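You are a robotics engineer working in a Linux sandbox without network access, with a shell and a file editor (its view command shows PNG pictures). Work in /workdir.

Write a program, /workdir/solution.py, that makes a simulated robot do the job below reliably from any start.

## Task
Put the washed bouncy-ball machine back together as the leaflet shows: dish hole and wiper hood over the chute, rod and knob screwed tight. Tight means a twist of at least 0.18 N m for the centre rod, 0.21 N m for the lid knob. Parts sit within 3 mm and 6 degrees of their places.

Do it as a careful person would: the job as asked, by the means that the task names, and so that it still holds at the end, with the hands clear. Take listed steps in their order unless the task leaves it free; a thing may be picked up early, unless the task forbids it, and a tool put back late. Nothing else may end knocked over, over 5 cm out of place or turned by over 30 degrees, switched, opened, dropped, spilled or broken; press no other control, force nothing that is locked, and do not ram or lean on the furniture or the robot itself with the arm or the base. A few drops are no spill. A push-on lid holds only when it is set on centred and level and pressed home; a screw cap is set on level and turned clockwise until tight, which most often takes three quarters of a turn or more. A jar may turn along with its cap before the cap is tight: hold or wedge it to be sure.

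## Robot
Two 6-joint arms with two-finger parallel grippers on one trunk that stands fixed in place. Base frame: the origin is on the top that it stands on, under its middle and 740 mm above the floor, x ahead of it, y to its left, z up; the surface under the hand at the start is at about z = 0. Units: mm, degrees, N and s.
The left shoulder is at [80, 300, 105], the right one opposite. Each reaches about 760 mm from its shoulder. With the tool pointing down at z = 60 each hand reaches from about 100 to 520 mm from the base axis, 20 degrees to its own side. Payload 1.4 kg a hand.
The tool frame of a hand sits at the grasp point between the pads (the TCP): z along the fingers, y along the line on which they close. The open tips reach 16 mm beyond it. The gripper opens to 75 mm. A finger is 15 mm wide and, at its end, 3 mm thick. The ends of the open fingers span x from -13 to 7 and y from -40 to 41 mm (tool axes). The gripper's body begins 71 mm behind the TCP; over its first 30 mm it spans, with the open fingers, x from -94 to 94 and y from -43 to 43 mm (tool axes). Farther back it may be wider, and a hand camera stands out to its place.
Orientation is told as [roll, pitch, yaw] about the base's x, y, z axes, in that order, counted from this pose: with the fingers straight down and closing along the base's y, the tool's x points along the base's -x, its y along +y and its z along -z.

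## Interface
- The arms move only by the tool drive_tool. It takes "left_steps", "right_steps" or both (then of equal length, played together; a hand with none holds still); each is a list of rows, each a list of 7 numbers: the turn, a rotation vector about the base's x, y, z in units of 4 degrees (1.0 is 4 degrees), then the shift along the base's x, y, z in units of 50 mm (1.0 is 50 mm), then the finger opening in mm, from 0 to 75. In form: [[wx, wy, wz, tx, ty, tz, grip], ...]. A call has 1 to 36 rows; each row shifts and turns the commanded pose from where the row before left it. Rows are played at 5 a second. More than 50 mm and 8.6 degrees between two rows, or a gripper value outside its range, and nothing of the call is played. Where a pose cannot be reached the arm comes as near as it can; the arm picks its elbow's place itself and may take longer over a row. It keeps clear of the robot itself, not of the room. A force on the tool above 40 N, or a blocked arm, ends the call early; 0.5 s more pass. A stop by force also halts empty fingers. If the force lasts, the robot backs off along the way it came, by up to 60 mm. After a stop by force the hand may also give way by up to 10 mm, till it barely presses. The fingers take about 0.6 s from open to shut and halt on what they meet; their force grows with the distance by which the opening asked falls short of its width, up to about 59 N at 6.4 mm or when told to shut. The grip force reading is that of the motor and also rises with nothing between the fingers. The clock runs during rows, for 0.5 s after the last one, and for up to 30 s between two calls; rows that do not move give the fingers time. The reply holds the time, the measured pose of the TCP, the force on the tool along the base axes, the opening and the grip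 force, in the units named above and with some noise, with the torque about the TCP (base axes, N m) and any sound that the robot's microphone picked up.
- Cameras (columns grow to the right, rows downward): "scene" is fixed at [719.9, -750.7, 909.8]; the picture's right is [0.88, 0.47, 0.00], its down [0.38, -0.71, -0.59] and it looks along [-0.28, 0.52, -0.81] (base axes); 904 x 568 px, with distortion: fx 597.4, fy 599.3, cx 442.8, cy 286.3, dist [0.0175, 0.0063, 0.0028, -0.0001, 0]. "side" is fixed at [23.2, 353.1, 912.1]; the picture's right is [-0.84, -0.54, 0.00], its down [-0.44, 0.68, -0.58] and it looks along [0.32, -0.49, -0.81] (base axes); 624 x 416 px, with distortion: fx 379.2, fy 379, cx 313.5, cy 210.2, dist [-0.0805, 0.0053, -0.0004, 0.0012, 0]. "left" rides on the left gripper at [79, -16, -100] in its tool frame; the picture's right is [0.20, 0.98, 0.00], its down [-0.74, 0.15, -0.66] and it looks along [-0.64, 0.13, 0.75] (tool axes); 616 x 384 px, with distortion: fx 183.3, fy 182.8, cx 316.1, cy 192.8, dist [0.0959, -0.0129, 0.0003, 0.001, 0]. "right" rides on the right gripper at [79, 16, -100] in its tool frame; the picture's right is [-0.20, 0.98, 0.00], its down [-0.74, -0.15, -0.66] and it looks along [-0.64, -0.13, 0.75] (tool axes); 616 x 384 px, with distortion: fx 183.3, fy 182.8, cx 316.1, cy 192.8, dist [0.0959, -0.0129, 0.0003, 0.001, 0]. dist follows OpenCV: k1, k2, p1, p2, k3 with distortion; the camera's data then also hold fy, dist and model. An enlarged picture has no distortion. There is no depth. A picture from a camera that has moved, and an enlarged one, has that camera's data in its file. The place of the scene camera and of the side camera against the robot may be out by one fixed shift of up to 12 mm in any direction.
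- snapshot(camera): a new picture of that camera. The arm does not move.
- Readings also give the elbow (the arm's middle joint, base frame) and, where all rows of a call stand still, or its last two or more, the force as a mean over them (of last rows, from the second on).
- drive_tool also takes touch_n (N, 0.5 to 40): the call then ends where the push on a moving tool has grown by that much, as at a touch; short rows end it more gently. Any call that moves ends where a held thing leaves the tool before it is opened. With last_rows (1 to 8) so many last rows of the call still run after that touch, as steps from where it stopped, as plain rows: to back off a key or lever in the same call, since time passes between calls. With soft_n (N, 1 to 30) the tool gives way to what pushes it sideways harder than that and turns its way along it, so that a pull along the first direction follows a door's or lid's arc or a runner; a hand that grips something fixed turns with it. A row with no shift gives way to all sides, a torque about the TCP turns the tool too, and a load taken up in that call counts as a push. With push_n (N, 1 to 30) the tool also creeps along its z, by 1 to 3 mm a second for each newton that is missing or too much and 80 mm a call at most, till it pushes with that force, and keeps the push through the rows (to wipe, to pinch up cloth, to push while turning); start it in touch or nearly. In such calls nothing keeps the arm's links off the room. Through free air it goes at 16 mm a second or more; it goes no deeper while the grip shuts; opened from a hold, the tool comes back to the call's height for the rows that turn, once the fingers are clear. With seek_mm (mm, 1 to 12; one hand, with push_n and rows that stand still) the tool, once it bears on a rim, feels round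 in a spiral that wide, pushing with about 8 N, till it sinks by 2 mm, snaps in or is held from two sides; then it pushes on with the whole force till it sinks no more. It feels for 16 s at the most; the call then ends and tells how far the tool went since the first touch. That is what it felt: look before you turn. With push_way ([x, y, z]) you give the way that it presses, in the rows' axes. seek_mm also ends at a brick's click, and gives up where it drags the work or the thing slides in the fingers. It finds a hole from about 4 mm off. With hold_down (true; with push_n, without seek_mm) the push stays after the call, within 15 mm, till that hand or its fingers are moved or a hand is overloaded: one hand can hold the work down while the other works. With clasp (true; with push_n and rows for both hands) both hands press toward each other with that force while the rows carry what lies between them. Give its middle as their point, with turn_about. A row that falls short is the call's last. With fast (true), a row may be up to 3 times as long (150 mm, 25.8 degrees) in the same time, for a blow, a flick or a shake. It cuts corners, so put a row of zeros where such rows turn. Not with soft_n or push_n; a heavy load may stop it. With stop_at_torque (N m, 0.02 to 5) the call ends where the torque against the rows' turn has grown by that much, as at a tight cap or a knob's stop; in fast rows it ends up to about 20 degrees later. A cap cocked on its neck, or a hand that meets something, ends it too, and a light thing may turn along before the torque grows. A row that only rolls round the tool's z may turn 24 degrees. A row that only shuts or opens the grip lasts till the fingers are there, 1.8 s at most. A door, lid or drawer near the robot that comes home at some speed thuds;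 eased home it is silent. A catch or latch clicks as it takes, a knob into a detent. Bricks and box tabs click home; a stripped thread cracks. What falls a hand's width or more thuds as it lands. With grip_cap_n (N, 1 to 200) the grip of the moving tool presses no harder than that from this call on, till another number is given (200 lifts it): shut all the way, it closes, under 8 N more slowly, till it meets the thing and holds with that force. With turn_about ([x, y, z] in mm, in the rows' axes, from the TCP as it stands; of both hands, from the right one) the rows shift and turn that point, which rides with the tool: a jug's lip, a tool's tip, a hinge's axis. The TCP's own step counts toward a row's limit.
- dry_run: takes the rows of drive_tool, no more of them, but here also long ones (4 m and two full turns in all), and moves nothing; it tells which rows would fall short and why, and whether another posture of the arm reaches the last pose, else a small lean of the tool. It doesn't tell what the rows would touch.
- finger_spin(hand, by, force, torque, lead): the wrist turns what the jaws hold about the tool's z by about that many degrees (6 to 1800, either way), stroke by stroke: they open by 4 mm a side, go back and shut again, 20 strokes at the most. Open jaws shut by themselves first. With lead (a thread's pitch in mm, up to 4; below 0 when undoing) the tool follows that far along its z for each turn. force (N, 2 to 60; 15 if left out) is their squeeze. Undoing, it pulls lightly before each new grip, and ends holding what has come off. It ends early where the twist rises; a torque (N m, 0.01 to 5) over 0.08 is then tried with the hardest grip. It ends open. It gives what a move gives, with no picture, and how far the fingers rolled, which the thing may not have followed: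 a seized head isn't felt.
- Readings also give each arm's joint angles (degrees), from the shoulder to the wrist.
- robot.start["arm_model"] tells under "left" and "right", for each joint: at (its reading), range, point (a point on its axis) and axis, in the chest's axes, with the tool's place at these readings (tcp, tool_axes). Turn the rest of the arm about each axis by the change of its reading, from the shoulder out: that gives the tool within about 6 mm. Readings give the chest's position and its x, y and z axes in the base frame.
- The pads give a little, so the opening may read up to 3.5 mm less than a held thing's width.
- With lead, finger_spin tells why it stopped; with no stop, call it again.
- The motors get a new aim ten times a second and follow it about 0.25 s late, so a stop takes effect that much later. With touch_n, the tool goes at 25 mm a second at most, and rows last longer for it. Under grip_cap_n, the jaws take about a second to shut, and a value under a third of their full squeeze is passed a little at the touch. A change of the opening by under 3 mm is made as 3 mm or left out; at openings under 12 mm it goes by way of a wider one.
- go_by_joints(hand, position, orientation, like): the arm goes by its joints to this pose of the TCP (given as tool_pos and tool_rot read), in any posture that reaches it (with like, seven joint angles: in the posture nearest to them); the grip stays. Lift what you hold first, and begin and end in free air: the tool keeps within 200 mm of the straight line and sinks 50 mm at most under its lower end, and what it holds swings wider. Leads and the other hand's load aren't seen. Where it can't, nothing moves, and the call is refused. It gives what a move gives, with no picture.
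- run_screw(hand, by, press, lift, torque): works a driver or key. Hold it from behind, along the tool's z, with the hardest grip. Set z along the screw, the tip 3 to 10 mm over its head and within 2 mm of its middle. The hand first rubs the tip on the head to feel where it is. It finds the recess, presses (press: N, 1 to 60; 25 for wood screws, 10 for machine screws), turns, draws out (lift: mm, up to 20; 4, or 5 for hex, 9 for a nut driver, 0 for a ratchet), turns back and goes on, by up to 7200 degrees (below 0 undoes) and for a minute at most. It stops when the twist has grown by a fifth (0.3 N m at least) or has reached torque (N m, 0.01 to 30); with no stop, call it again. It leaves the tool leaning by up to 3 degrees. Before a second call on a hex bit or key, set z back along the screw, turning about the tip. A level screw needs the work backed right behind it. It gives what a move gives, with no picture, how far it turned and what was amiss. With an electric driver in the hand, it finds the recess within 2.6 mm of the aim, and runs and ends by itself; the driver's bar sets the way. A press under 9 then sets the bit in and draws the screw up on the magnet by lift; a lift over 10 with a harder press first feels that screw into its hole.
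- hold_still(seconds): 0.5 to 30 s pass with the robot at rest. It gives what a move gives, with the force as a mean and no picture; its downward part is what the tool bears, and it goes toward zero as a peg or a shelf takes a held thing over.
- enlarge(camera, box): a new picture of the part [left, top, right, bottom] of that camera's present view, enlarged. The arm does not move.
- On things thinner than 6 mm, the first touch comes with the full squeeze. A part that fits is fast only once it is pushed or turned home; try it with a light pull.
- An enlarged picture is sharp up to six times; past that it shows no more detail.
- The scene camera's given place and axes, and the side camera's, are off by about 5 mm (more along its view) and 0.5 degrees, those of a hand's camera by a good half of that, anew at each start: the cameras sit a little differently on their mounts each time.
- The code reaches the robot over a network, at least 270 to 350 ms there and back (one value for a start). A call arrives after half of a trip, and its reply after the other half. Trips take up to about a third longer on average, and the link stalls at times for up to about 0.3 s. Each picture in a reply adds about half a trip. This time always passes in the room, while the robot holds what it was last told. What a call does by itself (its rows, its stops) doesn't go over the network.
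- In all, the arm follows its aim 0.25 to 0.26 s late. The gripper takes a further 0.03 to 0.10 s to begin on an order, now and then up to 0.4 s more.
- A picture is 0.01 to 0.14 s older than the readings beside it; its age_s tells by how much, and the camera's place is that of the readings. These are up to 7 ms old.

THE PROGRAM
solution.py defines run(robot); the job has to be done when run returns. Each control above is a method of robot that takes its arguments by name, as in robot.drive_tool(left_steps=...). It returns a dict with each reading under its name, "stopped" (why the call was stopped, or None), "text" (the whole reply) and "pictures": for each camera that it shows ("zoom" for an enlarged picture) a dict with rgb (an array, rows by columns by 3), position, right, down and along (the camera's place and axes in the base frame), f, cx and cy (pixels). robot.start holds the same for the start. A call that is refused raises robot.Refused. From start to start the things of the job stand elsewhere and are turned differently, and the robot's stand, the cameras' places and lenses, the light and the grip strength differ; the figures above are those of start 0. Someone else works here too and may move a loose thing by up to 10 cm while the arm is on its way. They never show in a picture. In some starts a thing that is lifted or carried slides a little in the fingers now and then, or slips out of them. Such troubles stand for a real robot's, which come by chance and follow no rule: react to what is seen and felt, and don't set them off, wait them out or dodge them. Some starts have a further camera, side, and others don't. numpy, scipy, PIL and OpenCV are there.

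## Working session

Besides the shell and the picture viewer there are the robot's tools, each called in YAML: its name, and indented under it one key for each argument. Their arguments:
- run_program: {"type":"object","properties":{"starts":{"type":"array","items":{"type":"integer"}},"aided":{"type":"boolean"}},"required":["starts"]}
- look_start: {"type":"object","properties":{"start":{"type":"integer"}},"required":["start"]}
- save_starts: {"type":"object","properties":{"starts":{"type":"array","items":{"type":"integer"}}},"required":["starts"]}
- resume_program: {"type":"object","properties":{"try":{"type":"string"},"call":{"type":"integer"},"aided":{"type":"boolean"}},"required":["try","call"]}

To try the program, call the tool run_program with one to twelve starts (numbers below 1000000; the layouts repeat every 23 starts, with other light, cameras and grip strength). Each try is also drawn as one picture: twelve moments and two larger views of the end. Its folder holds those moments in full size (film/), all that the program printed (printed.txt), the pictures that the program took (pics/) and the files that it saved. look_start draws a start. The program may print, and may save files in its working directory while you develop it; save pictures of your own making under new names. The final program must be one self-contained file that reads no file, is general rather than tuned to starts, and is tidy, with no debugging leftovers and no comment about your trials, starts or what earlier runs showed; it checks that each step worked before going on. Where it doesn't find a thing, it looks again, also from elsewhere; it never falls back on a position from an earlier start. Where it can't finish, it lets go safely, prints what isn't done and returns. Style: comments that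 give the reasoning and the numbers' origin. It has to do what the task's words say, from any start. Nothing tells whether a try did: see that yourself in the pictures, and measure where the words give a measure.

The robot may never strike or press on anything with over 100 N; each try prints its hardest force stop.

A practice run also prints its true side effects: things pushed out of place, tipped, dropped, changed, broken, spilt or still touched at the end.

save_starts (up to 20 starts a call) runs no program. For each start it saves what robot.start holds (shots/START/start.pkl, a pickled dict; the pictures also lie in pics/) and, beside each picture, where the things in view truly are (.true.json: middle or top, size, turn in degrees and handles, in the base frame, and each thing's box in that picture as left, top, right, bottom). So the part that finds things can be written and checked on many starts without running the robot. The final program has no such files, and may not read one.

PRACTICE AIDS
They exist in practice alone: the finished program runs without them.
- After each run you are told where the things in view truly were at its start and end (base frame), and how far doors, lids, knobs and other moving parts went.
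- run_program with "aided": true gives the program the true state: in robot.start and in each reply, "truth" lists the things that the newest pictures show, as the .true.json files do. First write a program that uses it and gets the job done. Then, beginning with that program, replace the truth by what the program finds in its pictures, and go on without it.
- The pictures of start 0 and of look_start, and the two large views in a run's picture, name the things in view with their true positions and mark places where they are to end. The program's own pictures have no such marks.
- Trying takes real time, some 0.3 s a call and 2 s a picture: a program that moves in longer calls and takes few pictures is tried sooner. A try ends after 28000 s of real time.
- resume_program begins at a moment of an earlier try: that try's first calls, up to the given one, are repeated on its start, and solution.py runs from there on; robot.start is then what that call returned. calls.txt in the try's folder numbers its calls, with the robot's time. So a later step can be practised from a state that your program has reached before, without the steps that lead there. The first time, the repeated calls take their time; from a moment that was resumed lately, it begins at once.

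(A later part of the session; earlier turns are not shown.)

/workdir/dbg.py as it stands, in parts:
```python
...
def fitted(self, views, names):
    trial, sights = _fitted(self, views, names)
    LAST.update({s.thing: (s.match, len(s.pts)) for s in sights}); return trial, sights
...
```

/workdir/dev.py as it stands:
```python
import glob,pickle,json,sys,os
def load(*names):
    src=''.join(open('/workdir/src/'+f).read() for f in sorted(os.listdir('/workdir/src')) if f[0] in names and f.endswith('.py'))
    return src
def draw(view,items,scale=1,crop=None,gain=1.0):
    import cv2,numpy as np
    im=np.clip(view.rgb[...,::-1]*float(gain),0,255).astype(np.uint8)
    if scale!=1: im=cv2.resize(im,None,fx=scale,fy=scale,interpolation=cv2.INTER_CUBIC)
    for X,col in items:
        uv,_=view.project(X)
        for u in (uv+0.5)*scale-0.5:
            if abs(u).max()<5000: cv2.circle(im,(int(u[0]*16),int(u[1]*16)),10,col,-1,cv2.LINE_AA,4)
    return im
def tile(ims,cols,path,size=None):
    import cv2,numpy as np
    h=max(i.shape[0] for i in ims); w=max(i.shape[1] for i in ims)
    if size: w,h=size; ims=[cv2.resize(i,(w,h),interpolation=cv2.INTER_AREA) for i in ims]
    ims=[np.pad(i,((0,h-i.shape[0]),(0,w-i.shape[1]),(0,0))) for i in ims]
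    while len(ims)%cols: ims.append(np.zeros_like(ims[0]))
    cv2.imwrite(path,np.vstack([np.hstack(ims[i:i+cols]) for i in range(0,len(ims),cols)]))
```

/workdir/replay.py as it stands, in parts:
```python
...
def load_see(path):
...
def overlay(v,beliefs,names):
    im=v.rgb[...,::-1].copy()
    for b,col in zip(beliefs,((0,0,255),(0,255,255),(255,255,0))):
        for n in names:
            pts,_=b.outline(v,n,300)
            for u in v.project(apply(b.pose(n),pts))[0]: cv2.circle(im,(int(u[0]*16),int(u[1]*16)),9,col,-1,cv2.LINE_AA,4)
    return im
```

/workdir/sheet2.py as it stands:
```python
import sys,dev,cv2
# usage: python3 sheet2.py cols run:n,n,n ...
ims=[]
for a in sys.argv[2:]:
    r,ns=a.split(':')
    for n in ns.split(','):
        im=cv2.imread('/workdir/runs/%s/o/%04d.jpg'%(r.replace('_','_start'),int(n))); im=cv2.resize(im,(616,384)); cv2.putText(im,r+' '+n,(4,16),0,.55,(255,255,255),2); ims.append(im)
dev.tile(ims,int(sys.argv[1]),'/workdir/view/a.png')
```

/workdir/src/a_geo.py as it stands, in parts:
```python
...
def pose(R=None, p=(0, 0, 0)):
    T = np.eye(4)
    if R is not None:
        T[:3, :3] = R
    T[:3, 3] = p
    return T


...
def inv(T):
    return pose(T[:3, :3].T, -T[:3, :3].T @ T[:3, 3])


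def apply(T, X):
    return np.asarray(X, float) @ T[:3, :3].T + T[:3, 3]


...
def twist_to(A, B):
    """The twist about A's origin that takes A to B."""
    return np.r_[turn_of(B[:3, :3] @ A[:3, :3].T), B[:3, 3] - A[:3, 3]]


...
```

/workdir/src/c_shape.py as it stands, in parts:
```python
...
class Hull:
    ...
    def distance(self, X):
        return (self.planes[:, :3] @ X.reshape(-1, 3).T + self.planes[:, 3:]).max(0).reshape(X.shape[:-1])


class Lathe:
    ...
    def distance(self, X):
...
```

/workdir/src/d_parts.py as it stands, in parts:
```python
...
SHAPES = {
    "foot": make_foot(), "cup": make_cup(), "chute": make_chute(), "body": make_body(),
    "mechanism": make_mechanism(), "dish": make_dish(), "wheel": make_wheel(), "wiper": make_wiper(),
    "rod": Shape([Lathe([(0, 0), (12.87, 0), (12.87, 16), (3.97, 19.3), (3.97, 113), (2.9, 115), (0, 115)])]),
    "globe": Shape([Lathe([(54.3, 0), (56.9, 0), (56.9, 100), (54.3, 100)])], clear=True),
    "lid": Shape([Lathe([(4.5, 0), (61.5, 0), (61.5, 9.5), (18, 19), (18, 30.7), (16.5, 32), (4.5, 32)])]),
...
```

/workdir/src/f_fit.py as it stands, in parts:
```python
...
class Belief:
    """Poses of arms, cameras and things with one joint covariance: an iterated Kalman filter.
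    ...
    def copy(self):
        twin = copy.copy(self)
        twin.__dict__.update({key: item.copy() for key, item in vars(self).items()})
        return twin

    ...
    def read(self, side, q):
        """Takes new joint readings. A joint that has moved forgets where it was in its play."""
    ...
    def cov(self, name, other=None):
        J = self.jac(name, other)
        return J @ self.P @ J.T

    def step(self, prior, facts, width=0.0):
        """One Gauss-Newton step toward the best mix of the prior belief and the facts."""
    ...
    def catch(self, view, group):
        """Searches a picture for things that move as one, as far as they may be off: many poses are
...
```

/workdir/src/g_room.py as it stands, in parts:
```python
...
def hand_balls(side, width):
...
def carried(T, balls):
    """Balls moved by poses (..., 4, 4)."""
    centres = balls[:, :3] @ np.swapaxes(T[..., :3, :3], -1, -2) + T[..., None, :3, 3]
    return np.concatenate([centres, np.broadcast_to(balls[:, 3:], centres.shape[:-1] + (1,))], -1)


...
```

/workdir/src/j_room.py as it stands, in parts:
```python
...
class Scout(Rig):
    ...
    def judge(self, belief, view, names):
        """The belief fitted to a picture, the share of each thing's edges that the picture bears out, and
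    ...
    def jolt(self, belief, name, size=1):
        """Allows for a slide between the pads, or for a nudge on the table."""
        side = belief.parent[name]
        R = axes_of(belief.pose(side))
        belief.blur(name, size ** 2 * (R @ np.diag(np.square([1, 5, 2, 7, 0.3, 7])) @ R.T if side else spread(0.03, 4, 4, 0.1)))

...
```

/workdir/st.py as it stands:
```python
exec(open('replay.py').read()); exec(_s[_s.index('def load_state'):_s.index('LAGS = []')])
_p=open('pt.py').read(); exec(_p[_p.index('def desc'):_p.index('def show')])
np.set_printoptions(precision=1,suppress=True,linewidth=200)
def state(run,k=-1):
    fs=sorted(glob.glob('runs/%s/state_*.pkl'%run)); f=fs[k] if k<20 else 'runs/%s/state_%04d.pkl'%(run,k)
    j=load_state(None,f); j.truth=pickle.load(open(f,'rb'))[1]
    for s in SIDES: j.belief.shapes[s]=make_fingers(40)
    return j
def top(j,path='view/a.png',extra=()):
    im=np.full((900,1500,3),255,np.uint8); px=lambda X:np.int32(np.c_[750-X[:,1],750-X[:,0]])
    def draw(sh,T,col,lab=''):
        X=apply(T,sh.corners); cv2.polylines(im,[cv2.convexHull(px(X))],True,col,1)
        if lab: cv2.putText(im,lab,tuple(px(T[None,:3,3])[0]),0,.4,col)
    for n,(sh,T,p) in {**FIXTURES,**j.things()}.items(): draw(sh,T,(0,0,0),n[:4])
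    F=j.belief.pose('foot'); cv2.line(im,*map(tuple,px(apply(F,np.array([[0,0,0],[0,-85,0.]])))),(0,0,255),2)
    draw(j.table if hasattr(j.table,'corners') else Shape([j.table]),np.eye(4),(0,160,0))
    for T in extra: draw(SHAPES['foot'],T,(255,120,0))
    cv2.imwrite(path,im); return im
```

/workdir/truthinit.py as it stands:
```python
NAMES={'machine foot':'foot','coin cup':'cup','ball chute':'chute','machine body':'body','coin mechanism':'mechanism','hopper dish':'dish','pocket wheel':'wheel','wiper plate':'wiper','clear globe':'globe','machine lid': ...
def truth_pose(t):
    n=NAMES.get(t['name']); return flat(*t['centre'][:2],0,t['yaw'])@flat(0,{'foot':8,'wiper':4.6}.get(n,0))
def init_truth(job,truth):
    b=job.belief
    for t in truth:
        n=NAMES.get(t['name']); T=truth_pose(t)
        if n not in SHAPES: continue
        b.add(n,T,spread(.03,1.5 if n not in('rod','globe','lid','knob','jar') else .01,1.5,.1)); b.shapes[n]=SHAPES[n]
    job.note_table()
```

View /workdir/view/a.png

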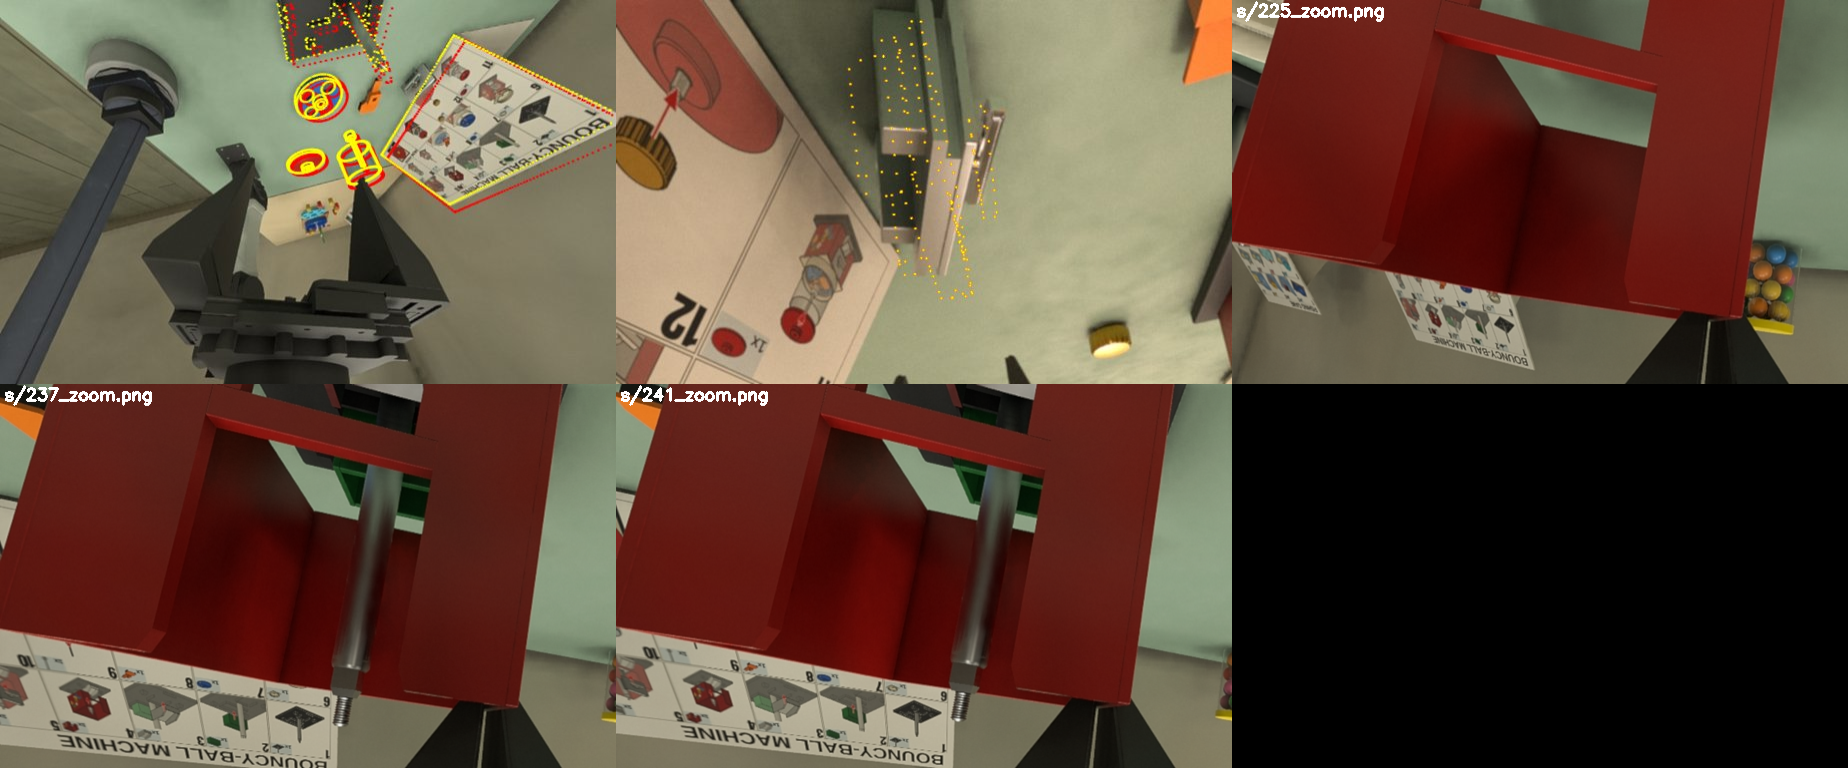

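```bash
cd /workdir; sed -n 1,30p replay.py; cat > /tmp/t.py <<'E'
exec(open('st.py').read())
for n in (94,105,108,110,114,118,128):
    b,views,names,truth=load_see('runs/026_start117/v/%04d.pkl'%n)
    t,_=b.fitted(views,names)
    P=t.pose('foot','left')
    print(n,'post pts in tool frame', apply(P,np.array([[0,0,164.],[0,0,150],[0,0,140],[0,0,100]])).round(1).tolist())
    H=carried(inv(P),hand_balls('left',55))
    d=SHAPES['foot'].distance(H[:,:3])-H[:,3]; i=d.argmin(); print('   gap',d[i].round(1),hand_balls('left',55)[i])
E
python3 - < /tmp/t.py; python3 sheet2.py 2 026_117:94,105
```

```text
"""Offline: redo saved `see` calls.  from replay import *"""
import dev,pickle,glob,time,os,sys
exec(dev.load(*'abcdefghijklmnop')); exec(open('/workdir/truthinit.py').read())
_s=open('/workdir/dbg.py').read(); exec(_s[_s.index('class _P('):_s.index('def load_state')])
np.set_printoptions(precision=2,suppress=True,linewidth=200)
def load_see(path):
    b,views,names,truth=undumb(pickle.load(open(path,'rb')))
    b.shapes={n:SHAPES.get(n,s) for n,s in b.shapes.items()}
    for s in SIDES:
        w=b.shapes[s].high[1]*2-60; b.shapes[s]=make_fingers(round(w))
    out=[]
    for d in views:
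        v=object.__new__(View); v.__dict__.update(d); v.fields={}
        v.smooth=cv2.GaussianBlur(v.rgb.astype(np.float32)+25,(0,0),0.9); out.append(v)
    return b,out,names,truth
def overlay(v,beliefs,names):
    im=v.rgb[...,::-1].copy()
    for b,col in zip(beliefs,((0,0,255),(0,255,255),(255,255,0))):
        for n in names:
            pts,_=b.outline(v,n,300)
            for u in v.project(apply(b.pose(n),pts))[0]: cv2.circle(im,(int(u[0]*16),int(u[1]*16)),9,col,-1,cv2.LINE_AA,4)
    return im
94 post pts in tool frame [[15.9, -2.4, -70.1], [8.7, -2.8, -58.1], [3.6, -3.1, -49.5], [-17.0, -4.4, -15.2]]
   gap 6.3 [-13. -10. -74.  16.]
105 post pts in tool frame [[26.5, -1.8, -75.3], [19.2, -1.8, -63.4], [14.1, -1.9, -54.8], [-6.7, -2.0, -20.7]]
   gap 11.2 [-13. -10. -74.  16.]
108 post pts in tool frame [[33.2, -2.2, -92.7], [26.1, -1.9, -80.6], [21.1, -1.8, -72.0], [1.0, -1.1, -37.4]]
   gap 8.7 [-13. -10. -74.  16.]
110 post pts in tool frame [[35.6, -1.0, -97.5], [28.6, -0.7, -85.4], [23.6, -0.5, -76.8], [3.6, 0.3, -42.1]]
   gap 8.9 [-13. -10. -74.  16.]
114 post pts in tool frame [[35.8, -0.6, -99.1], [29.0, -0.5, -86.9], [24.1, -0.3, -78.2], [4.5, 0.2, -43.3]]
   gap 8.9 [-13. -10. -74.  16.]
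118 post pts in tool frame [[35.5, -0.5, -98.5], [28.6, -0.2, -86.3], [23.7, -0.0, -77.6], [3.9, 0.7, -42.8]]
   gap 8.6 [-13.  10. -74.  16.]
128 post pts in tool frame [[41.4, -0.0, -106.5], [34.2, 0.1, -94.5], [29.1, 0.1, -85.9], [8.6, 0.3, -51.6]]
   gap 5.4 [  35.3  -11.7 -116.1    8.5]
```

View /workdir/view/a.png

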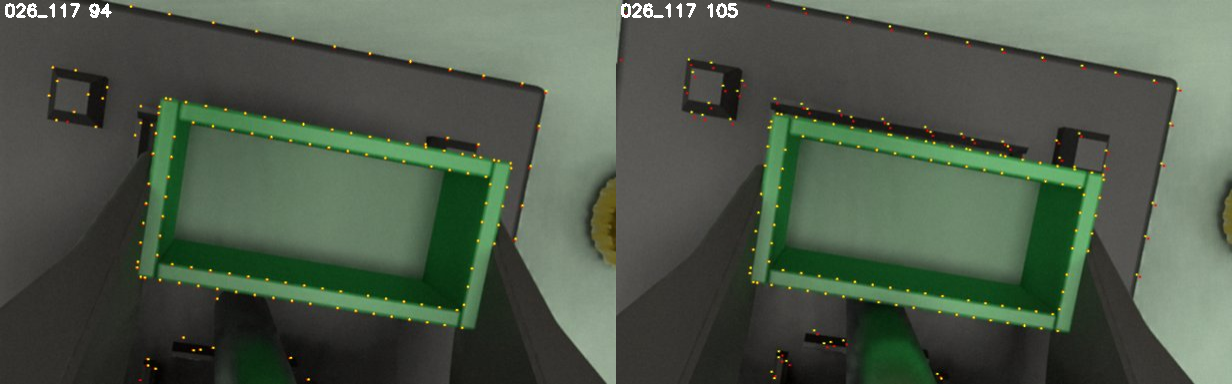

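```bash
cd /workdir; sed -n 721,812p runs/026_start117/log.txt | grep -E "see|>>|==" | cut -c1-170; python3 sheet2.py 3 026_117:$(sed -n 721,812p runs/026_start117/log.txt | grep -E "^ see" | sed 's/ see #\([0-9]*\).*/\1/' | sed -n '1p;3p;5p;7p;9p;$p' | tr '\n' ',' | sed 's/,$//')
```

```text
== LEG #407 wheel left g 203 lean 36 low 14 w 28 cost 1.2 seat 0s
>> pick #407 wheel
>> approach #407 left  wheel
 see #408 scene 0.4s whee 0.67/377  
 see #409 left 0.4s  
 see #412 left 0.2s whee 0.90/597  
 see #414 left 0.2s whee 0.88/598  
 see #416 left 0.3s whee 0.90/543  
 see #418 left 0.2s whee 0.90/537  
 see #420 left 0.3s whee 0.91/544  
 see #423 left 1.3s whee 0.90/512  
>> insert #423 wheel
>> approach #423 left  foot
 see #426 left 0.3s foot 0.83/180 ; chut 0.85/193; body 0.96/189; mech 0.62/98; dish 0.65/90 
 see #427 left 0.2s  
 see #429 left 1.1s whee 0.87/513 ; foot 0.62/38; dish 0.83/276 
 see #432 left 0.9s whee 0.89/513 ; foot 0.00/0; mech 0.54/32; dish 0.81/257 
 see #434 left 1.3s whee 0.88/512 ; foot 0.00/0; mech 0.44/33; dish 0.82/263 
 see #443 left 1.2s whee 0.89/471 ; foot 0.00/0; dish 0.84/194 
>> sway #448 wheel   
 see #450 left 0.9s whee 0.88/287 ; foot 0.63/42; dish 0.76/266 
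>> release #450 wheel
 see #455 left 0.5s foot 0.62/59 ; mech 0.43/34; dish 0.79/358; whee 0.83/435 
== state 0455 at call 455
>> next_leg #455
```

View /workdir/view/a.png

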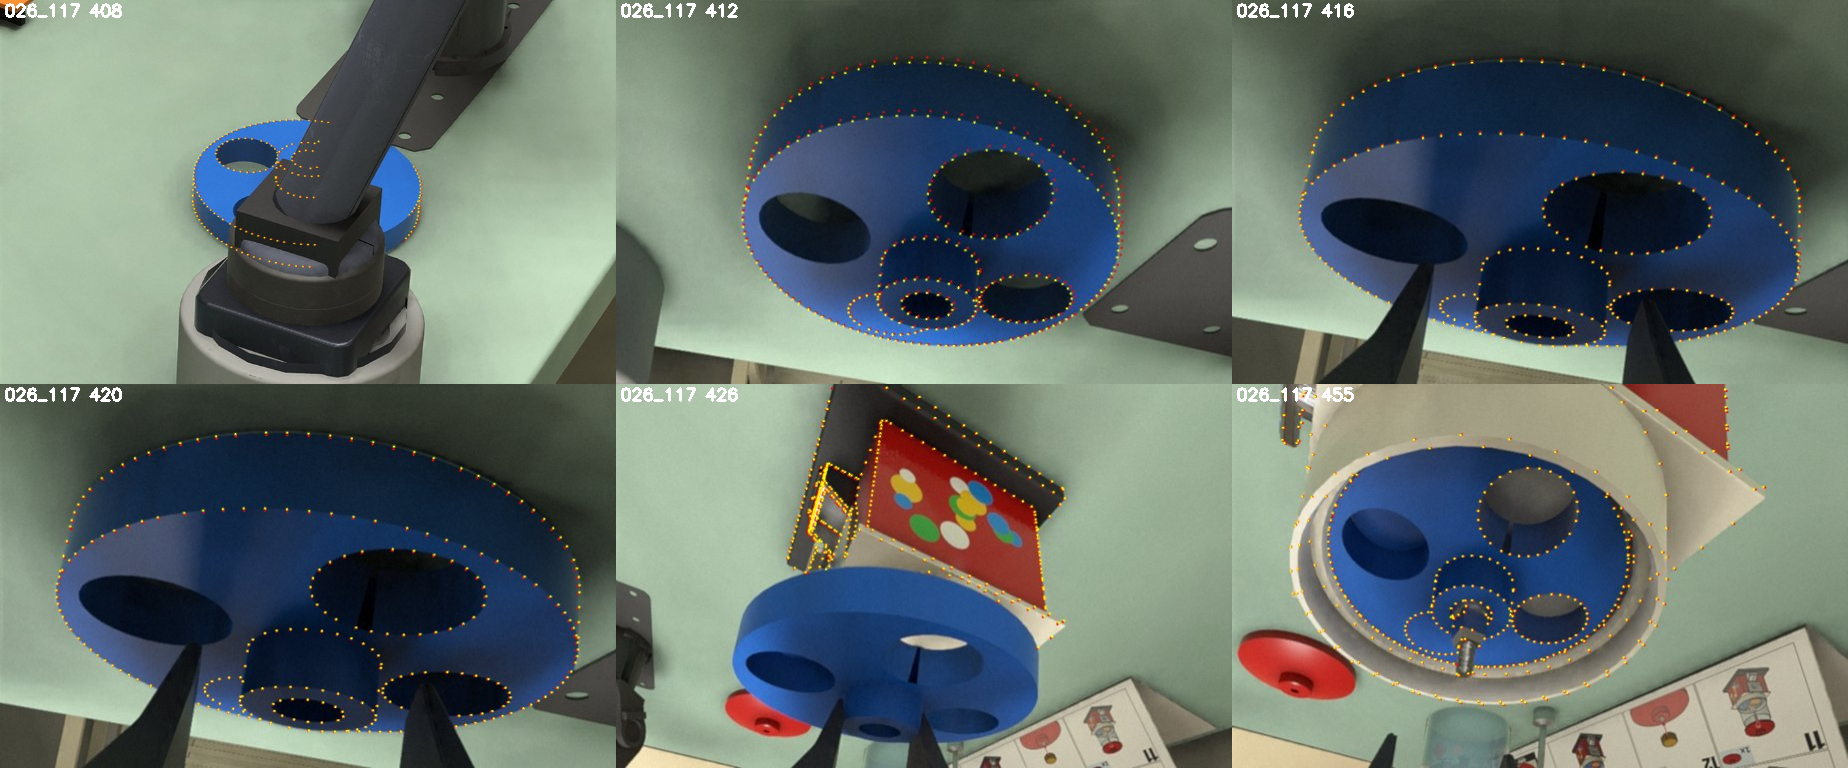

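```bash
cd /workdir; sed -n 438,462p runs/026_start117/log.txt | grep -E "see|>>|==|!!" | cut -c1-150; for s in 124 125; do echo; grep -B9 -A7 "lost sight of the knob" runs/026_start$s/log.txt | grep -E "see|>>|==|!!" | cut -c1-150; done
```

```text
== LEG #267 mechanism left g 32 lean 20 low 39 w 12.1 cost 0.5 seat 0s
>> pick #267 mechanism
>> approach #267 left  mechanism
 see #269 left 0.4s mech 0.71/497  
 see #270 left 0.2s chut!! 0.41/97 
 see #272 left 0.3s mech!! 0.12/491  
!! TROUBLE in pick: Trouble('lost sight of the mechanism')
>> recover #272 mechanism
 see #274 left 0.2s mech!! 0.07/510  
>> fell_in #274 left mechanism
>> find #274 left mechanism
 see #275 left 0.9s whee 0.71/620 ; lid 0.71/355; foot 0.76/217; chut 0.60/37; body 0.72/454; glob 0.72/793; leaf 0.95/333 
>> spot #274-277 left 4s missing [] | found mech 
 see #278 left 0.1s foot 0.79/218 ; chut 0.70/35; body 0.91/456 
== state 0278 at call 278
>> next_leg #278
== LEG #278 mechanism left g 33 lean 28 low 39 w 12.1 cost 0.8 seat 0s

>> pick #844 knob
>> approach #844 right  knob
 see #846 right 0.3s knob 0.74/172  
 see #847 right 0.5s rod 0.49/123 
 see #849 right 0.2s knob 0.77/182  
 see #851 right 0.4s knob!! 0.35/193  
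!! TROUBLE in pick: Trouble('lost sight of the knob')
>> recover #851 knob
 see #852 right 0.3s knob!! 0.35/193  
>> fell_in #852 right knob
>> find #852 right knob
 see #853 right 0.7s foot 0.95/163 ; body 0.89/363; dish 0.74/175; rod 0.49/142; glob 0.72/169; lid 0.81/359; jar 0.61/460; leaf 0.93/196 
>> spot #852-854 right 1s missing [] | found knob 
>> approach #855 right  knob
 see #858 scene 0.3s knob 0.52/195  
 see #859 right 0.2s  
 see #861 right 0.2s knob 0.79/189  
 see #863 right 0.3s knob!! 0.44/164  
!! TROUBLE in pick: Trouble('lost sight of the knob')
>> recover #863 knob
 see #866 scene 0.2s knob 0.71/196  
 see #867 scene 1.3s foot 0.80/135 ; chut 0.81/182; body 0.91/171; mech 0.78/268; dish 0.75/247; whee!! 0.35/118; wipe 0.55/344; rod 0.83/169; glob 0.
== state 0867 at call 867
>> next_leg #867

>> pick #828 knob
>> approach #828 left  knob
 see #831 left 0.1s knob 0.82/131  
 see #832 left 0.2s  
 see #834 left 0.3s knob!! 0.06/191  
!! TROUBLE in pick: Trouble('lost sight of the knob')
>> recover #834 knob
 see #836 scene 0.3s knob!! 0.10/195  
>> fell_in #836 left knob
>> find #836 left knob
 see #837 left 1.2s foot 0.00/0 ; lid 0.75/83; leaf 0.88/377 
```

```bash
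cd /workdir; python3 sheet2.py 3 026_124:849,851,863 026_125:831,834 026_117:272; cat src/f_fit* | sed -n 95,250p
```

```text
        """Sets a pose afresh, independent of all else; cov is in the parent's axes."""
        if name not in self.at:
            self.at[name] = slice(len(self.P), len(self.P) + 6)
            self.P = np.pad(self.P, (0, 6))
        i = self.at[name]
        self.P[i], self.P[:, i] = 0, 0
        self.P[i, i] = cov
        self.value[name], self.parent[name] = value, parent

    def blur(self, name, cov):
        """The thing may have moved by cov (base axes)."""
        R = axes_of(self.pose(self.parent[name]))
        self.P[self.at[name], self.at[name]] += R.T @ cov @ R

    def attach(self, name, parent):
        A = np.eye(len(self.P))
        A[self.at[name]] = axes_of(self.pose(parent)).T @ self.jac(name, parent)
        self.P = A @ self.P @ A.T
        self.value[name], self.parent[name] = self.pose(name, parent), parent

    def read(self, side, q):
        """Takes new joint readings. A joint that has moved forgets where it was in its play."""
        keep, i = np.exp(-np.abs(q - self.q.get(side, q)) / 1.0), self.at[side + " play"]
        self.P[i] *= keep[:, None]
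        self.P[:, i] *= keep
        self.P[i, i] += np.diag(1 - keep ** 2) * PLAY ** 2
        self.value[side + " play"] = self.value[side + " play"] * keep
        self.q[side] = q
        self.value[side + " weight"] = gravity(side, q)
        self.refresh()

    def refresh(self):
        for side, q in self.q.items():
            self.value[side] = pose(p=-BASE[side]) @ chain(side, q + self.linkage(side).offset)[6]

    def linkage(self, side):
        offset, sag, play, weight = (self.value[side + key] for key in (" offset", " sag", " play", " weight"))
        return Linkage(side, self.value[side + " base"] @ pose(p=-BASE[side]), offset + sag * weight + play)

    def pose(self, name, seen_from=None):
        if seen_from is not None:
            return inv(self.pose(seen_from)) @ self.pose(name)
        return np.eye(4) if name is None else self.pose(self.parent[name]) @ self.value[name]

    def jac(self, name, other=None):
        """How a pose twists (base axes) with the unknowns, by itself or against another."""
        J, origin = np.zeros((6, len(self.P))), self.pose(name)[:3, 3]
        for link, sign in ((name, 1), (other, -1)):
            while link is not None:
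                part = sign * lever(origin - self.pose(link)[:3, 3]) @ axes_of(self.pose(self.parent[link]))
                if link in SIDES:
                    part = part @ jacobian(link, self.q[link] + self.linkage(link).offset)
                    for key, scale in ((" offset", 1), (" play", 1), (" sag", self.value[link + " weight"])):
                        J[:, self.at[link + key]] += part * scale
                else:
                    J[:, self.at[link]] += part
                link = self.parent[link]
        return J

    def cov(self, name, other=None):
        J = self.jac(name, other)
        return J @ self.P @ J.T

    def step(self, prior, facts, width=0.0):
        """One Gauss-Newton step toward the best mix of the prior belief and the facts."""
        if not facts:
            return
        rows = [fact.rows(self, width) for fact in facts]
        J = np.vstack([self.jac(fact.thing, fact.other) for fact in facts])
        H = block_diag(*[A.T @ A for A, _ in rows])
        x = np.concatenate([twist_to(prior.value[n], self.value[n]) if self.value[n].ndim == 2
                            else self.value[n] - prior.value[n] for n in self.at])
        PJ = prior.P @ J.T
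        gain = PJ @ np.linalg.inv(np.eye(len(J)) + H @ J @ PJ)
        x = gain @ (np.concatenate([A.T @ miss for A, miss in rows]) + H @ J @ x)
        for n, i in self.at.items():
            self.value[n] = twisted(prior.value[n], x[i]) if self.value[n].ndim == 2 else prior.value[n] + x[i]
        P = prior.P - gain @ H @ PJ.T
        self.P = (P + P.T) / 2
        self.refresh()

    def learn(self, *facts):
        self.step(self.copy(), facts)

    def outline(self, view, name, most=500):
        view.T = self.pose(view.camera)
        toward = lambda n: apply(self.pose(n), self.shapes[n].middle) - view.T[:3, 3]
        size = lambda n: np.arcsin(min(1.0, self.shapes[n].radius / norm(toward(n))))
        others = [apply(self.pose(n), shape.tris) for n, shape in self.shapes.items() if n != name and not shape.clear
                  and unit(toward(n)) @ unit(toward(name)) > np.cos(size(n) + size(name))]
        return view.outline(self.shapes[name], self.pose(name), others, most)

    def lines(self, view, group):
        """Some 200 edge samples of these things, in the base frame, with their normals in the picture."""
        lines = [(self.pose(n), *self.outline(view, n, 150)) for n in group]
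        X, normal = np.vstack([apply(T, pts) for T, pts, _ in lines]), np.vstack([n for *_, n in lines])
        return X[::len(X) // 200 + 1], normal[::len(X) // 200 + 1]

    def in_view(self, view, group):
        """The share of these things that is in the picture and not hidden by anything else."""
        view.T = self.pose(view.camera)
        X = np.vstack([apply(self.pose(n), cover(self.shapes[n])[:, :3]) for n in group])
        X = X[::len(X) // 150 + 1]
        uv, depth = view.project(X)
        others = [apply(self.pose(n), shape.tris) for n, shape in self.shapes.items() if n not in group and not shape.clear]
        free = ~behind_balls(X, view.T[:3, 3], view.arms) & ~hidden(X, view.T[:3, 3], np.vstack(others))
        return float((view.shows(uv) & (depth > 20) & free).mean())

    def catch(self, view, group):
        """Searches a picture for things that move as one, as far as they may be off: many poses are
        drawn by chance, and the best are varied while the picture's edges are made sharper."""
        X, normal = self.lines(view, group)
        if len(X) < 20:
            return None
        T = self.pose(group[0])
        px = view.f / np.median(view.project(X)[1])
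        J = view.rates(X, normal, T[:3, 3]) / (px * np.sqrt(len(X)))
        # The doubt is split into independent ways to move, each with the mm by which it shifts the edges.
        root = np.linalg.cholesky(self.cov(group[0], view.camera) + 1e-6 * np.eye(6))
        _, shift, ways = np.linalg.svd(J @ root, full_matrices=False)
        if shift[0] < 0.6:
            return None
        ways = ways @ root.T
        rng = np.random.default_rng(0)
        x = 1.5 * rng.normal(size=(int(np.clip(4 * np.prod(1 + 2.5 * shift), 600, 20000)), 6)) * (shift > 0.3)
        for blur in (2.0, 1.4, 1.0, 0.7, 0.5):
            moves = x @ ways
            points = X + moves[:, None, 3:] + np.cross(np.radians(moves[:, None, :3]), X - T[:3, 3])
            score = view.agreement(points, normal, blur * px)
            x = x[np.argsort(0.006 * score.max() * (x * x).sum(1) - score)[:30]]
            best = x[0]
            x = np.vstack([x, np.repeat(x, 25, 0) + rng.normal(size=(750, 6)) * np.minimum(0.5, 0.4 * blur / shift)])
        return Tie(group[0], view.camera, inv(view.T) @ twisted(T, best @ ways), weight=J / 0.5)

    def fitted(self, views, names):
        """The belief after pulling these things onto the pictures' edges, and the sights that did it."""
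        trial, hints, groups = self.copy(), [], {}
        for name in names:
            groups.setdefault("foot" if self.parent[name] == "foot" else name, []).append(name)
        for view in views:
            for group in groups.values():
                hint = trial.catch(view, group)
                if hint is not None:
                    hints.append(hint)
                    trial.step(self, hints)
        sights = [Sight(view, name) for view in views for name in names]
        for widths in ((1.6, 1.3, 1.0, 0.8), (0.6, 0.45, 0.3, 0.3, 0.25, 0.25)):
            for sight in sights:
                sight.search(trial, 2.5 * widths[0])
            for width in widths:
                trial.step(self, sights, width)
        return trial, sights
```

View /workdir/view/a.png

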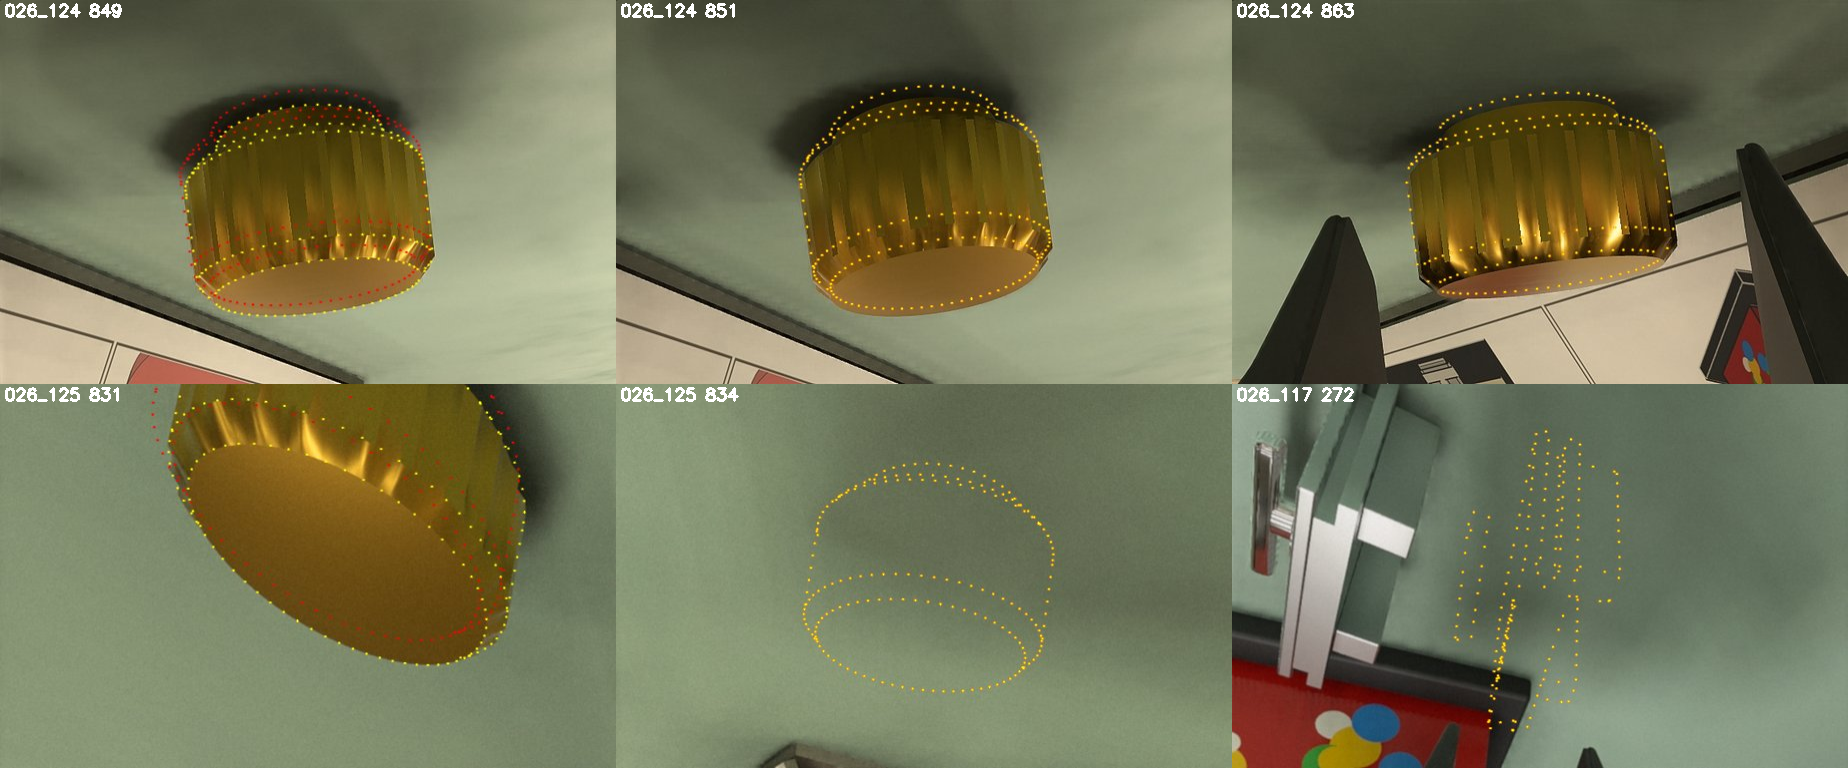

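```bash
cd /workdir; cat src/e_view*; sed -n 1,62p src/f_fit*; cat > /tmp/t.py <<'E'
exec(open('st.py').read())
j=state('026_start124',-1)
for n in (849,851,852,861,863):
    b,views,names,truth=load_see('runs/026_start124/v/%04d.pkl'%n)
    j.belief=b; j.machine=[m for m in j.machine if m!='knob']
    t,s,m=j.judge(b,views[0],names)
    sh=b.copy(); j.jolt(sh,'knob'); t2,s2,m2=j.judge(sh,views[0],names)
    print(n,s,m,s2,m2,twist_to(b.pose('knob','right'),t.pose('knob','right')),twist_to(b.pose('knob','right'),t2.pose('knob','right')), np.sqrt(np.diag(b.cov('knob','right eye'))))
E
python3 - < /tmp/t.py
```

```text
# ---------------------------------------------------------------- pictures

class View:
    """An enlarged (so undistorted) picture; told is the camera's pose as the robot reports it."""

    def __init__(self, camera, picture):
        self.camera, self.rgb = camera, picture["rgb"]
        self.f, self.centre = picture["f"], np.array([picture["cx"], picture["cy"]], float)
        axes = np.c_[picture["right"], picture["down"], picture["along"]]
        self.told = pose(Rotation.from_matrix(axes).as_matrix(), picture["position"])
        self.T = self.told
        self.size = np.array(self.rgb.shape[1::-1])
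        self.arms, self.fields = np.zeros((0, 4)), {}
        # Edges are measured against the brightness round them; the 25 keeps grain in the dark from counting.
        self.smooth = cv2.GaussianBlur(self.rgb.astype(np.float32) + 25, (0, 0), 0.9)

    def project(self, X):
        x = (np.asarray(X, float) - self.T[:3, 3]) @ self.T[:3, :3]
        depth = np.maximum(x[..., 2], 1.0)
        return x[..., :2] / depth[..., None] * self.f + self.centre, depth

    def ray(self, uv):
        uv = (np.asarray(uv, float) - self.centre) / self.f
        return np.concatenate([uv, np.ones_like(uv[..., :1])], -1) @ self.T[:3, :3].T

    def on_level(self, uv, z):
        d = self.ray(uv)
        return self.T[:3, 3] + d * ((z - self.T[2, 3]) / np.minimum(d[..., 2:], -1e-3))

    def rates(self, X, normal, about):
        """How many pixels points move along their normals with a twist about a point."""
        uv, depth = self.project(X)
        g = np.c_[normal * self.f, -(normal * (uv - self.centre)).sum(1)] / depth[:, None] @ self.T[:3, :3].T
        return np.c_[np.radians(np.cross(X - about, g)), g]

    def shows(self, uv, border=3):
        return ((uv > border) & (uv < self.size - 1 - border)).all(-1)

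    def outline(self, shape, T, others=(), most=600):
        """Visible edge samples of a shape: their points in its frame and their normals in the picture."""
        back = inv(T)
        eye = apply(back, self.T[:3, 3])
        pts, tan = shape.edges(eye)
        if len(pts) > 2 * most:
            pick = np.linspace(0, len(pts) - 1, 2 * most).astype(int)
            pts, tan = pts[pick], tan[pick]
        uv, depth = self.project(apply(T, pts))
        along = self.project(apply(T, pts + tan))[0] - uv
        # Edges seen nearly end on have no clear direction.
        keep = self.shows(uv) & (depth > 20) & (np.linalg.norm(along, axis=1) * depth > 0.3 * self.f)
        if not shape.clear:
            keep[keep] = ~hidden(pts[keep], eye, shape.tris)
        keep[keep] = ~behind_balls(apply(T, pts[keep]), self.T[:3, 3], self.arms)
        for tris in others:
            keep[keep] = ~hidden(apply(T, pts[keep]), self.T[:3, 3], tris)
        return pts[keep], unit(along[keep])[:, ::-1] * [1, -1]

    def edges_across(self, uv, normal, reach, count=4):
        """The strongest edges on a line across each sample: their offsets (px) and strengths (0 to 1)."""
        s = np.arange(-reach - 2, reach + 3, dtype=np.float32)
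        line = (uv[:, None] + s[:, None] * normal[:, None]).astype(np.float32)
        side = (normal[:, None, ::-1] * [1, -1]).astype(np.float32)
        level = sum(cv2.remap(self.smooth, line + k * side, None, cv2.INTER_LINEAR, borderMode=cv2.BORDER_REPLICATE)
                    for k in (-4, -2, 0, 2, 4)) / 5
        d = (level[:, 2:] - level[:, :-2]) / 2
        # Grain and soft shadows are mostly grey, so a change of hue counts double.
        grey = d.mean(-1, keepdims=True)
        g = np.sqrt(grey[..., 0] ** 2 + 4 * ((d - grey) ** 2).mean(-1))
        a, b, c = g[:, :-2], g[:, 1:-1], g[:, 2:]
        peak = np.where((b > a) & (b >= c), b, 0) / level[:, 2:-2].mean(-1)
        offset = s[2:-2] + 0.5 * (a - c) / np.minimum(a - 2 * b + c, -1e-6)
        best = np.argsort(-peak, axis=1)[:, :count]
        peak = np.take_along_axis(peak, best, 1) ** 3
        return np.where(peak > 0, np.take_along_axis(offset, best, 1), 0), peak / (peak + FAINT ** 3)

    def directions(self, shrink):
        """Edge directions as unit vectors of the doubled angle, in a picture shrunk that many times."""
        if shrink not in self.fields:
            small = np.log(cv2.resize(self.smooth, None, fx=1 / shrink, fy=1 / shrink, interpolation=cv2.INTER_AREA))
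            small = 2 * small - small.mean(-1, keepdims=True)
            gx, gy = (cv2.Scharr(small, cv2.CV_32F, i, 1 - i, scale=1 / 32) for i in (1, 0))
            J = np.dstack([(gx * gx - gy * gy).mean(-1), 2 * (gx * gy).mean(-1)])
            power = (gx * gx + gy * gy).mean(-1)
            # Measured against the neighbourhood, a strong edge is no wider than a faint one.
            self.fields[shrink] = J / (0.5 * power + cv2.GaussianBlur(power, (0, 0), 1.5) + (1.3 * FAINT) ** 2)[..., None]
        return self.fields[shrink]

    def agreement(self, X, normal, blur):
        """How well sets of points (..., n, 3) lie on edges with these normals, give or take blur pixels."""
        shrink = int(np.clip(blur / 2, 1, 4))
        blur = max(blur / shrink, 0.7)
        field = cv2.GaussianBlur(self.directions(shrink), (0, 0), blur) * np.hypot(1, blur)
        uv = ((self.project(X)[0] + 0.5) / shrink - 0.5).astype(np.float32)
        doubled = np.stack([normal[..., 0] ** 2 - normal[..., 1] ** 2, 2 * normal[..., 0] * normal[..., 1]], -1)
        return np.maximum((cv2.remap(field, uv, None, cv2.INTER_LINEAR) * doubled).sum(-1), -0.1).mean(-1)


FAINT = 0.012  # change of log brightness per pixel at which an edge counts half


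# ---------------------------------------------------------------- where everything is

def spread(tilt, yaw, xy, z):
    """Covariance of a twist, from standard deviations in degrees and mm."""
    return np.diag(np.square([tilt, tilt, yaw, xy, xy, z]))


def lever(d):
    """Maps a twist about a point to the same motion about that point plus d."""
    A = np.eye(6)
    A[3:, :3] = np.radians(np.cross(np.eye(3), d)).T
    return A


def axes_of(T):
    return np.kron(np.eye(2), T[:3, :3])


class Sight:
    """One thing in one picture: the model's edge samples and the picture's edges near them."""

    def __init__(self, view, thing):
        self.view, self.thing, self.other = view, thing, view.camera
        self.pts, self.match, self.bold = np.zeros((0, 3)), 0.0, 0.0

    def search(self, belief, reach):
        self.pts, self.normal = belief.outline(self.view, self.thing)
        if len(self.pts) < 12:
            self.pts = self.pts[:0]
            return
        self.uv, depth = self.view.project(apply(belief.pose(self.thing), self.pts))
        self.px = self.view.f / np.median(depth)
        self.offsets, self.strength = self.view.edges_across(self.uv, self.normal, int(reach * self.px) + 3)

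    def rows(self, belief, width):
        """Weighted misses and their change with a twist of the thing. width: tolerance in mm."""
        if len(self.pts) == 0:
            return np.zeros((0, 6)), np.zeros(0)
        view, T = self.view, belief.pose(self.thing)
        view.T = belief.pose(view.camera)
        X = apply(T, self.pts)
        miss = self.offsets - ((view.project(X)[0] - self.uv) * self.normal).sum(1)[:, None]
        near = self.strength * np.exp(-0.5 * (miss / max(width * self.px, 0.9)) ** 2)
        total = near.sum(1)
        miss = (near * miss).sum(1) / (total + 1e-9)
        self.match = float(near.max(1).mean())
        self.bold = float((near / (27 - 26 * self.strength)).max(1).mean())  # edges three times as strong count half
        J = view.rates(X, self.normal, T[:3, 3])
        # Errors of the model and of the edges run along whole edges, so many samples count as few.
        sigma = np.hypot(max(0.15, 0.4 * width) * self.px, 0.35) * np.sqrt(max(1.0, len(X) / 40))
        scale = np.sqrt(total / (total + 0.15)) / sigma
        return J * scale[:, None], miss * scale


class Tie:
    """A thing lies at T in the frame of another (or of the base), give or take cov (base axes)."""

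    def __init__(self, thing, other, T, cov=None, weight=None):
        self.thing, self.other, self.T = thing, other, T
        self.weight = np.linalg.inv(np.linalg.cholesky(cov)) if weight is None else weight
849 {'knob': 0.7676827377005705} {'knob': 1.435069187785442} {'knob': 0.7639204986310129} {'knob': 1.4301332862913463} [-0.1 -0.1 -0.2 -1.7  0.1  0.2] [-0.1 -0.  -0.2 -1.7  0.1  0.2] [0.2 0.3 1.8 1.2 1.1 1.3]
851 {'knob': 0.40781853080678077} {'knob': 0.6239549735548188} {'knob': 0.3577221601014412} {'knob': 0.512003423944335} [-0.   0.   0.1  1.3  0.3 -0.1] [ 1.5  0.2  1.8  1.4 -1.5  4. ] [0.2 0.3 1.8 1.1 0.9 1.3]
852 {'knob': 0.3890343680602686} {'knob': 0.5969555396739697} {'knob': 0.34175351868207793} {'knob': 0.4936935087319454} [-0.   0.   0.1  1.3  0.   0.6] [ 3.1  0.3  2.9  1.5 -1.7  3.6] [0.2 0.3 1.8 1.1 0.9 1.3]
861 {'knob': 0.7922605796936161} {'knob': 1.4728424240771756} {'knob': 0.549248646037614} {'knob': 0.9964428949181668} [ 0.  -0.2  0.  -1.  -0.4 -0.7] [-9.1 -0.4 -8.7  0.8  0.4 -5.3] [0.2 0.2 4.  1.1 1.3 1.3]
863 {'knob': 0.3968573521294479} {'knob': 0.6018790304919219} {'knob': 0.4268333786529068} {'knob': 0.6664191792961338} [-0.7 -0.1 -0.8  0.3 -0.   1.5] [ 0.2  0.1 -0.3 -0.8 -0.4  3.8] [0.2 0.2 4.  1.  1.  1.3]
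```

```bash
cd /workdir; cat > /tmp/t.py <<'E'
exec(open('st.py').read())
j=state('026_start124',-1)
ims=[]
for n in (851,863):
    b,views,names,truth=load_see('runs/026_start124/v/%04d.pkl'%n)
    j.belief=b; j.machine=[m for m in j.machine if m!='knob']
    t,s,m=j.judge(b,views[0],names)
    c=b.copy(); c.step(b,[c.catch(views[0],names)])
    _c=Belief.catch; Belief.catch=lambda *a:None
    t3,s3,m3=j.judge(b,views[0],names); Belief.catch=_c
    print(n,s,s3,m3,twist_to(b.pose('knob','right'),c.pose('knob','right')),twist_to(b.pose('knob','right'),t3.pose('knob','right')))
    ims+= [cv2.resize(overlay(views[0],[x],names)[40:340,120:520],None,fx=1.5,fy=1.5) for x in (c,t,t3)]
dev.tile(ims,3,'view/a.png')
E
python3 - < /tmp/t.py
```

```text
851 {'knob': 0.40781853080678077} {'knob': 0.7599396898641373} {'knob': 1.4194853108763912} [-0.1  0.2  0.3  2.5  0.7  0.6] [ 0.  -0.1 -0.1 -0.9 -0.1 -0.6]
863 {'knob': 0.3968573521294479} {'knob': 0.7640534578402812} {'knob': 1.4379159644194168} [ 0.1  0.1 -0.2  2.  -0.6  1.2] [-0.1 -0.1  0.1 -0.9  0.2 -0.2]
```

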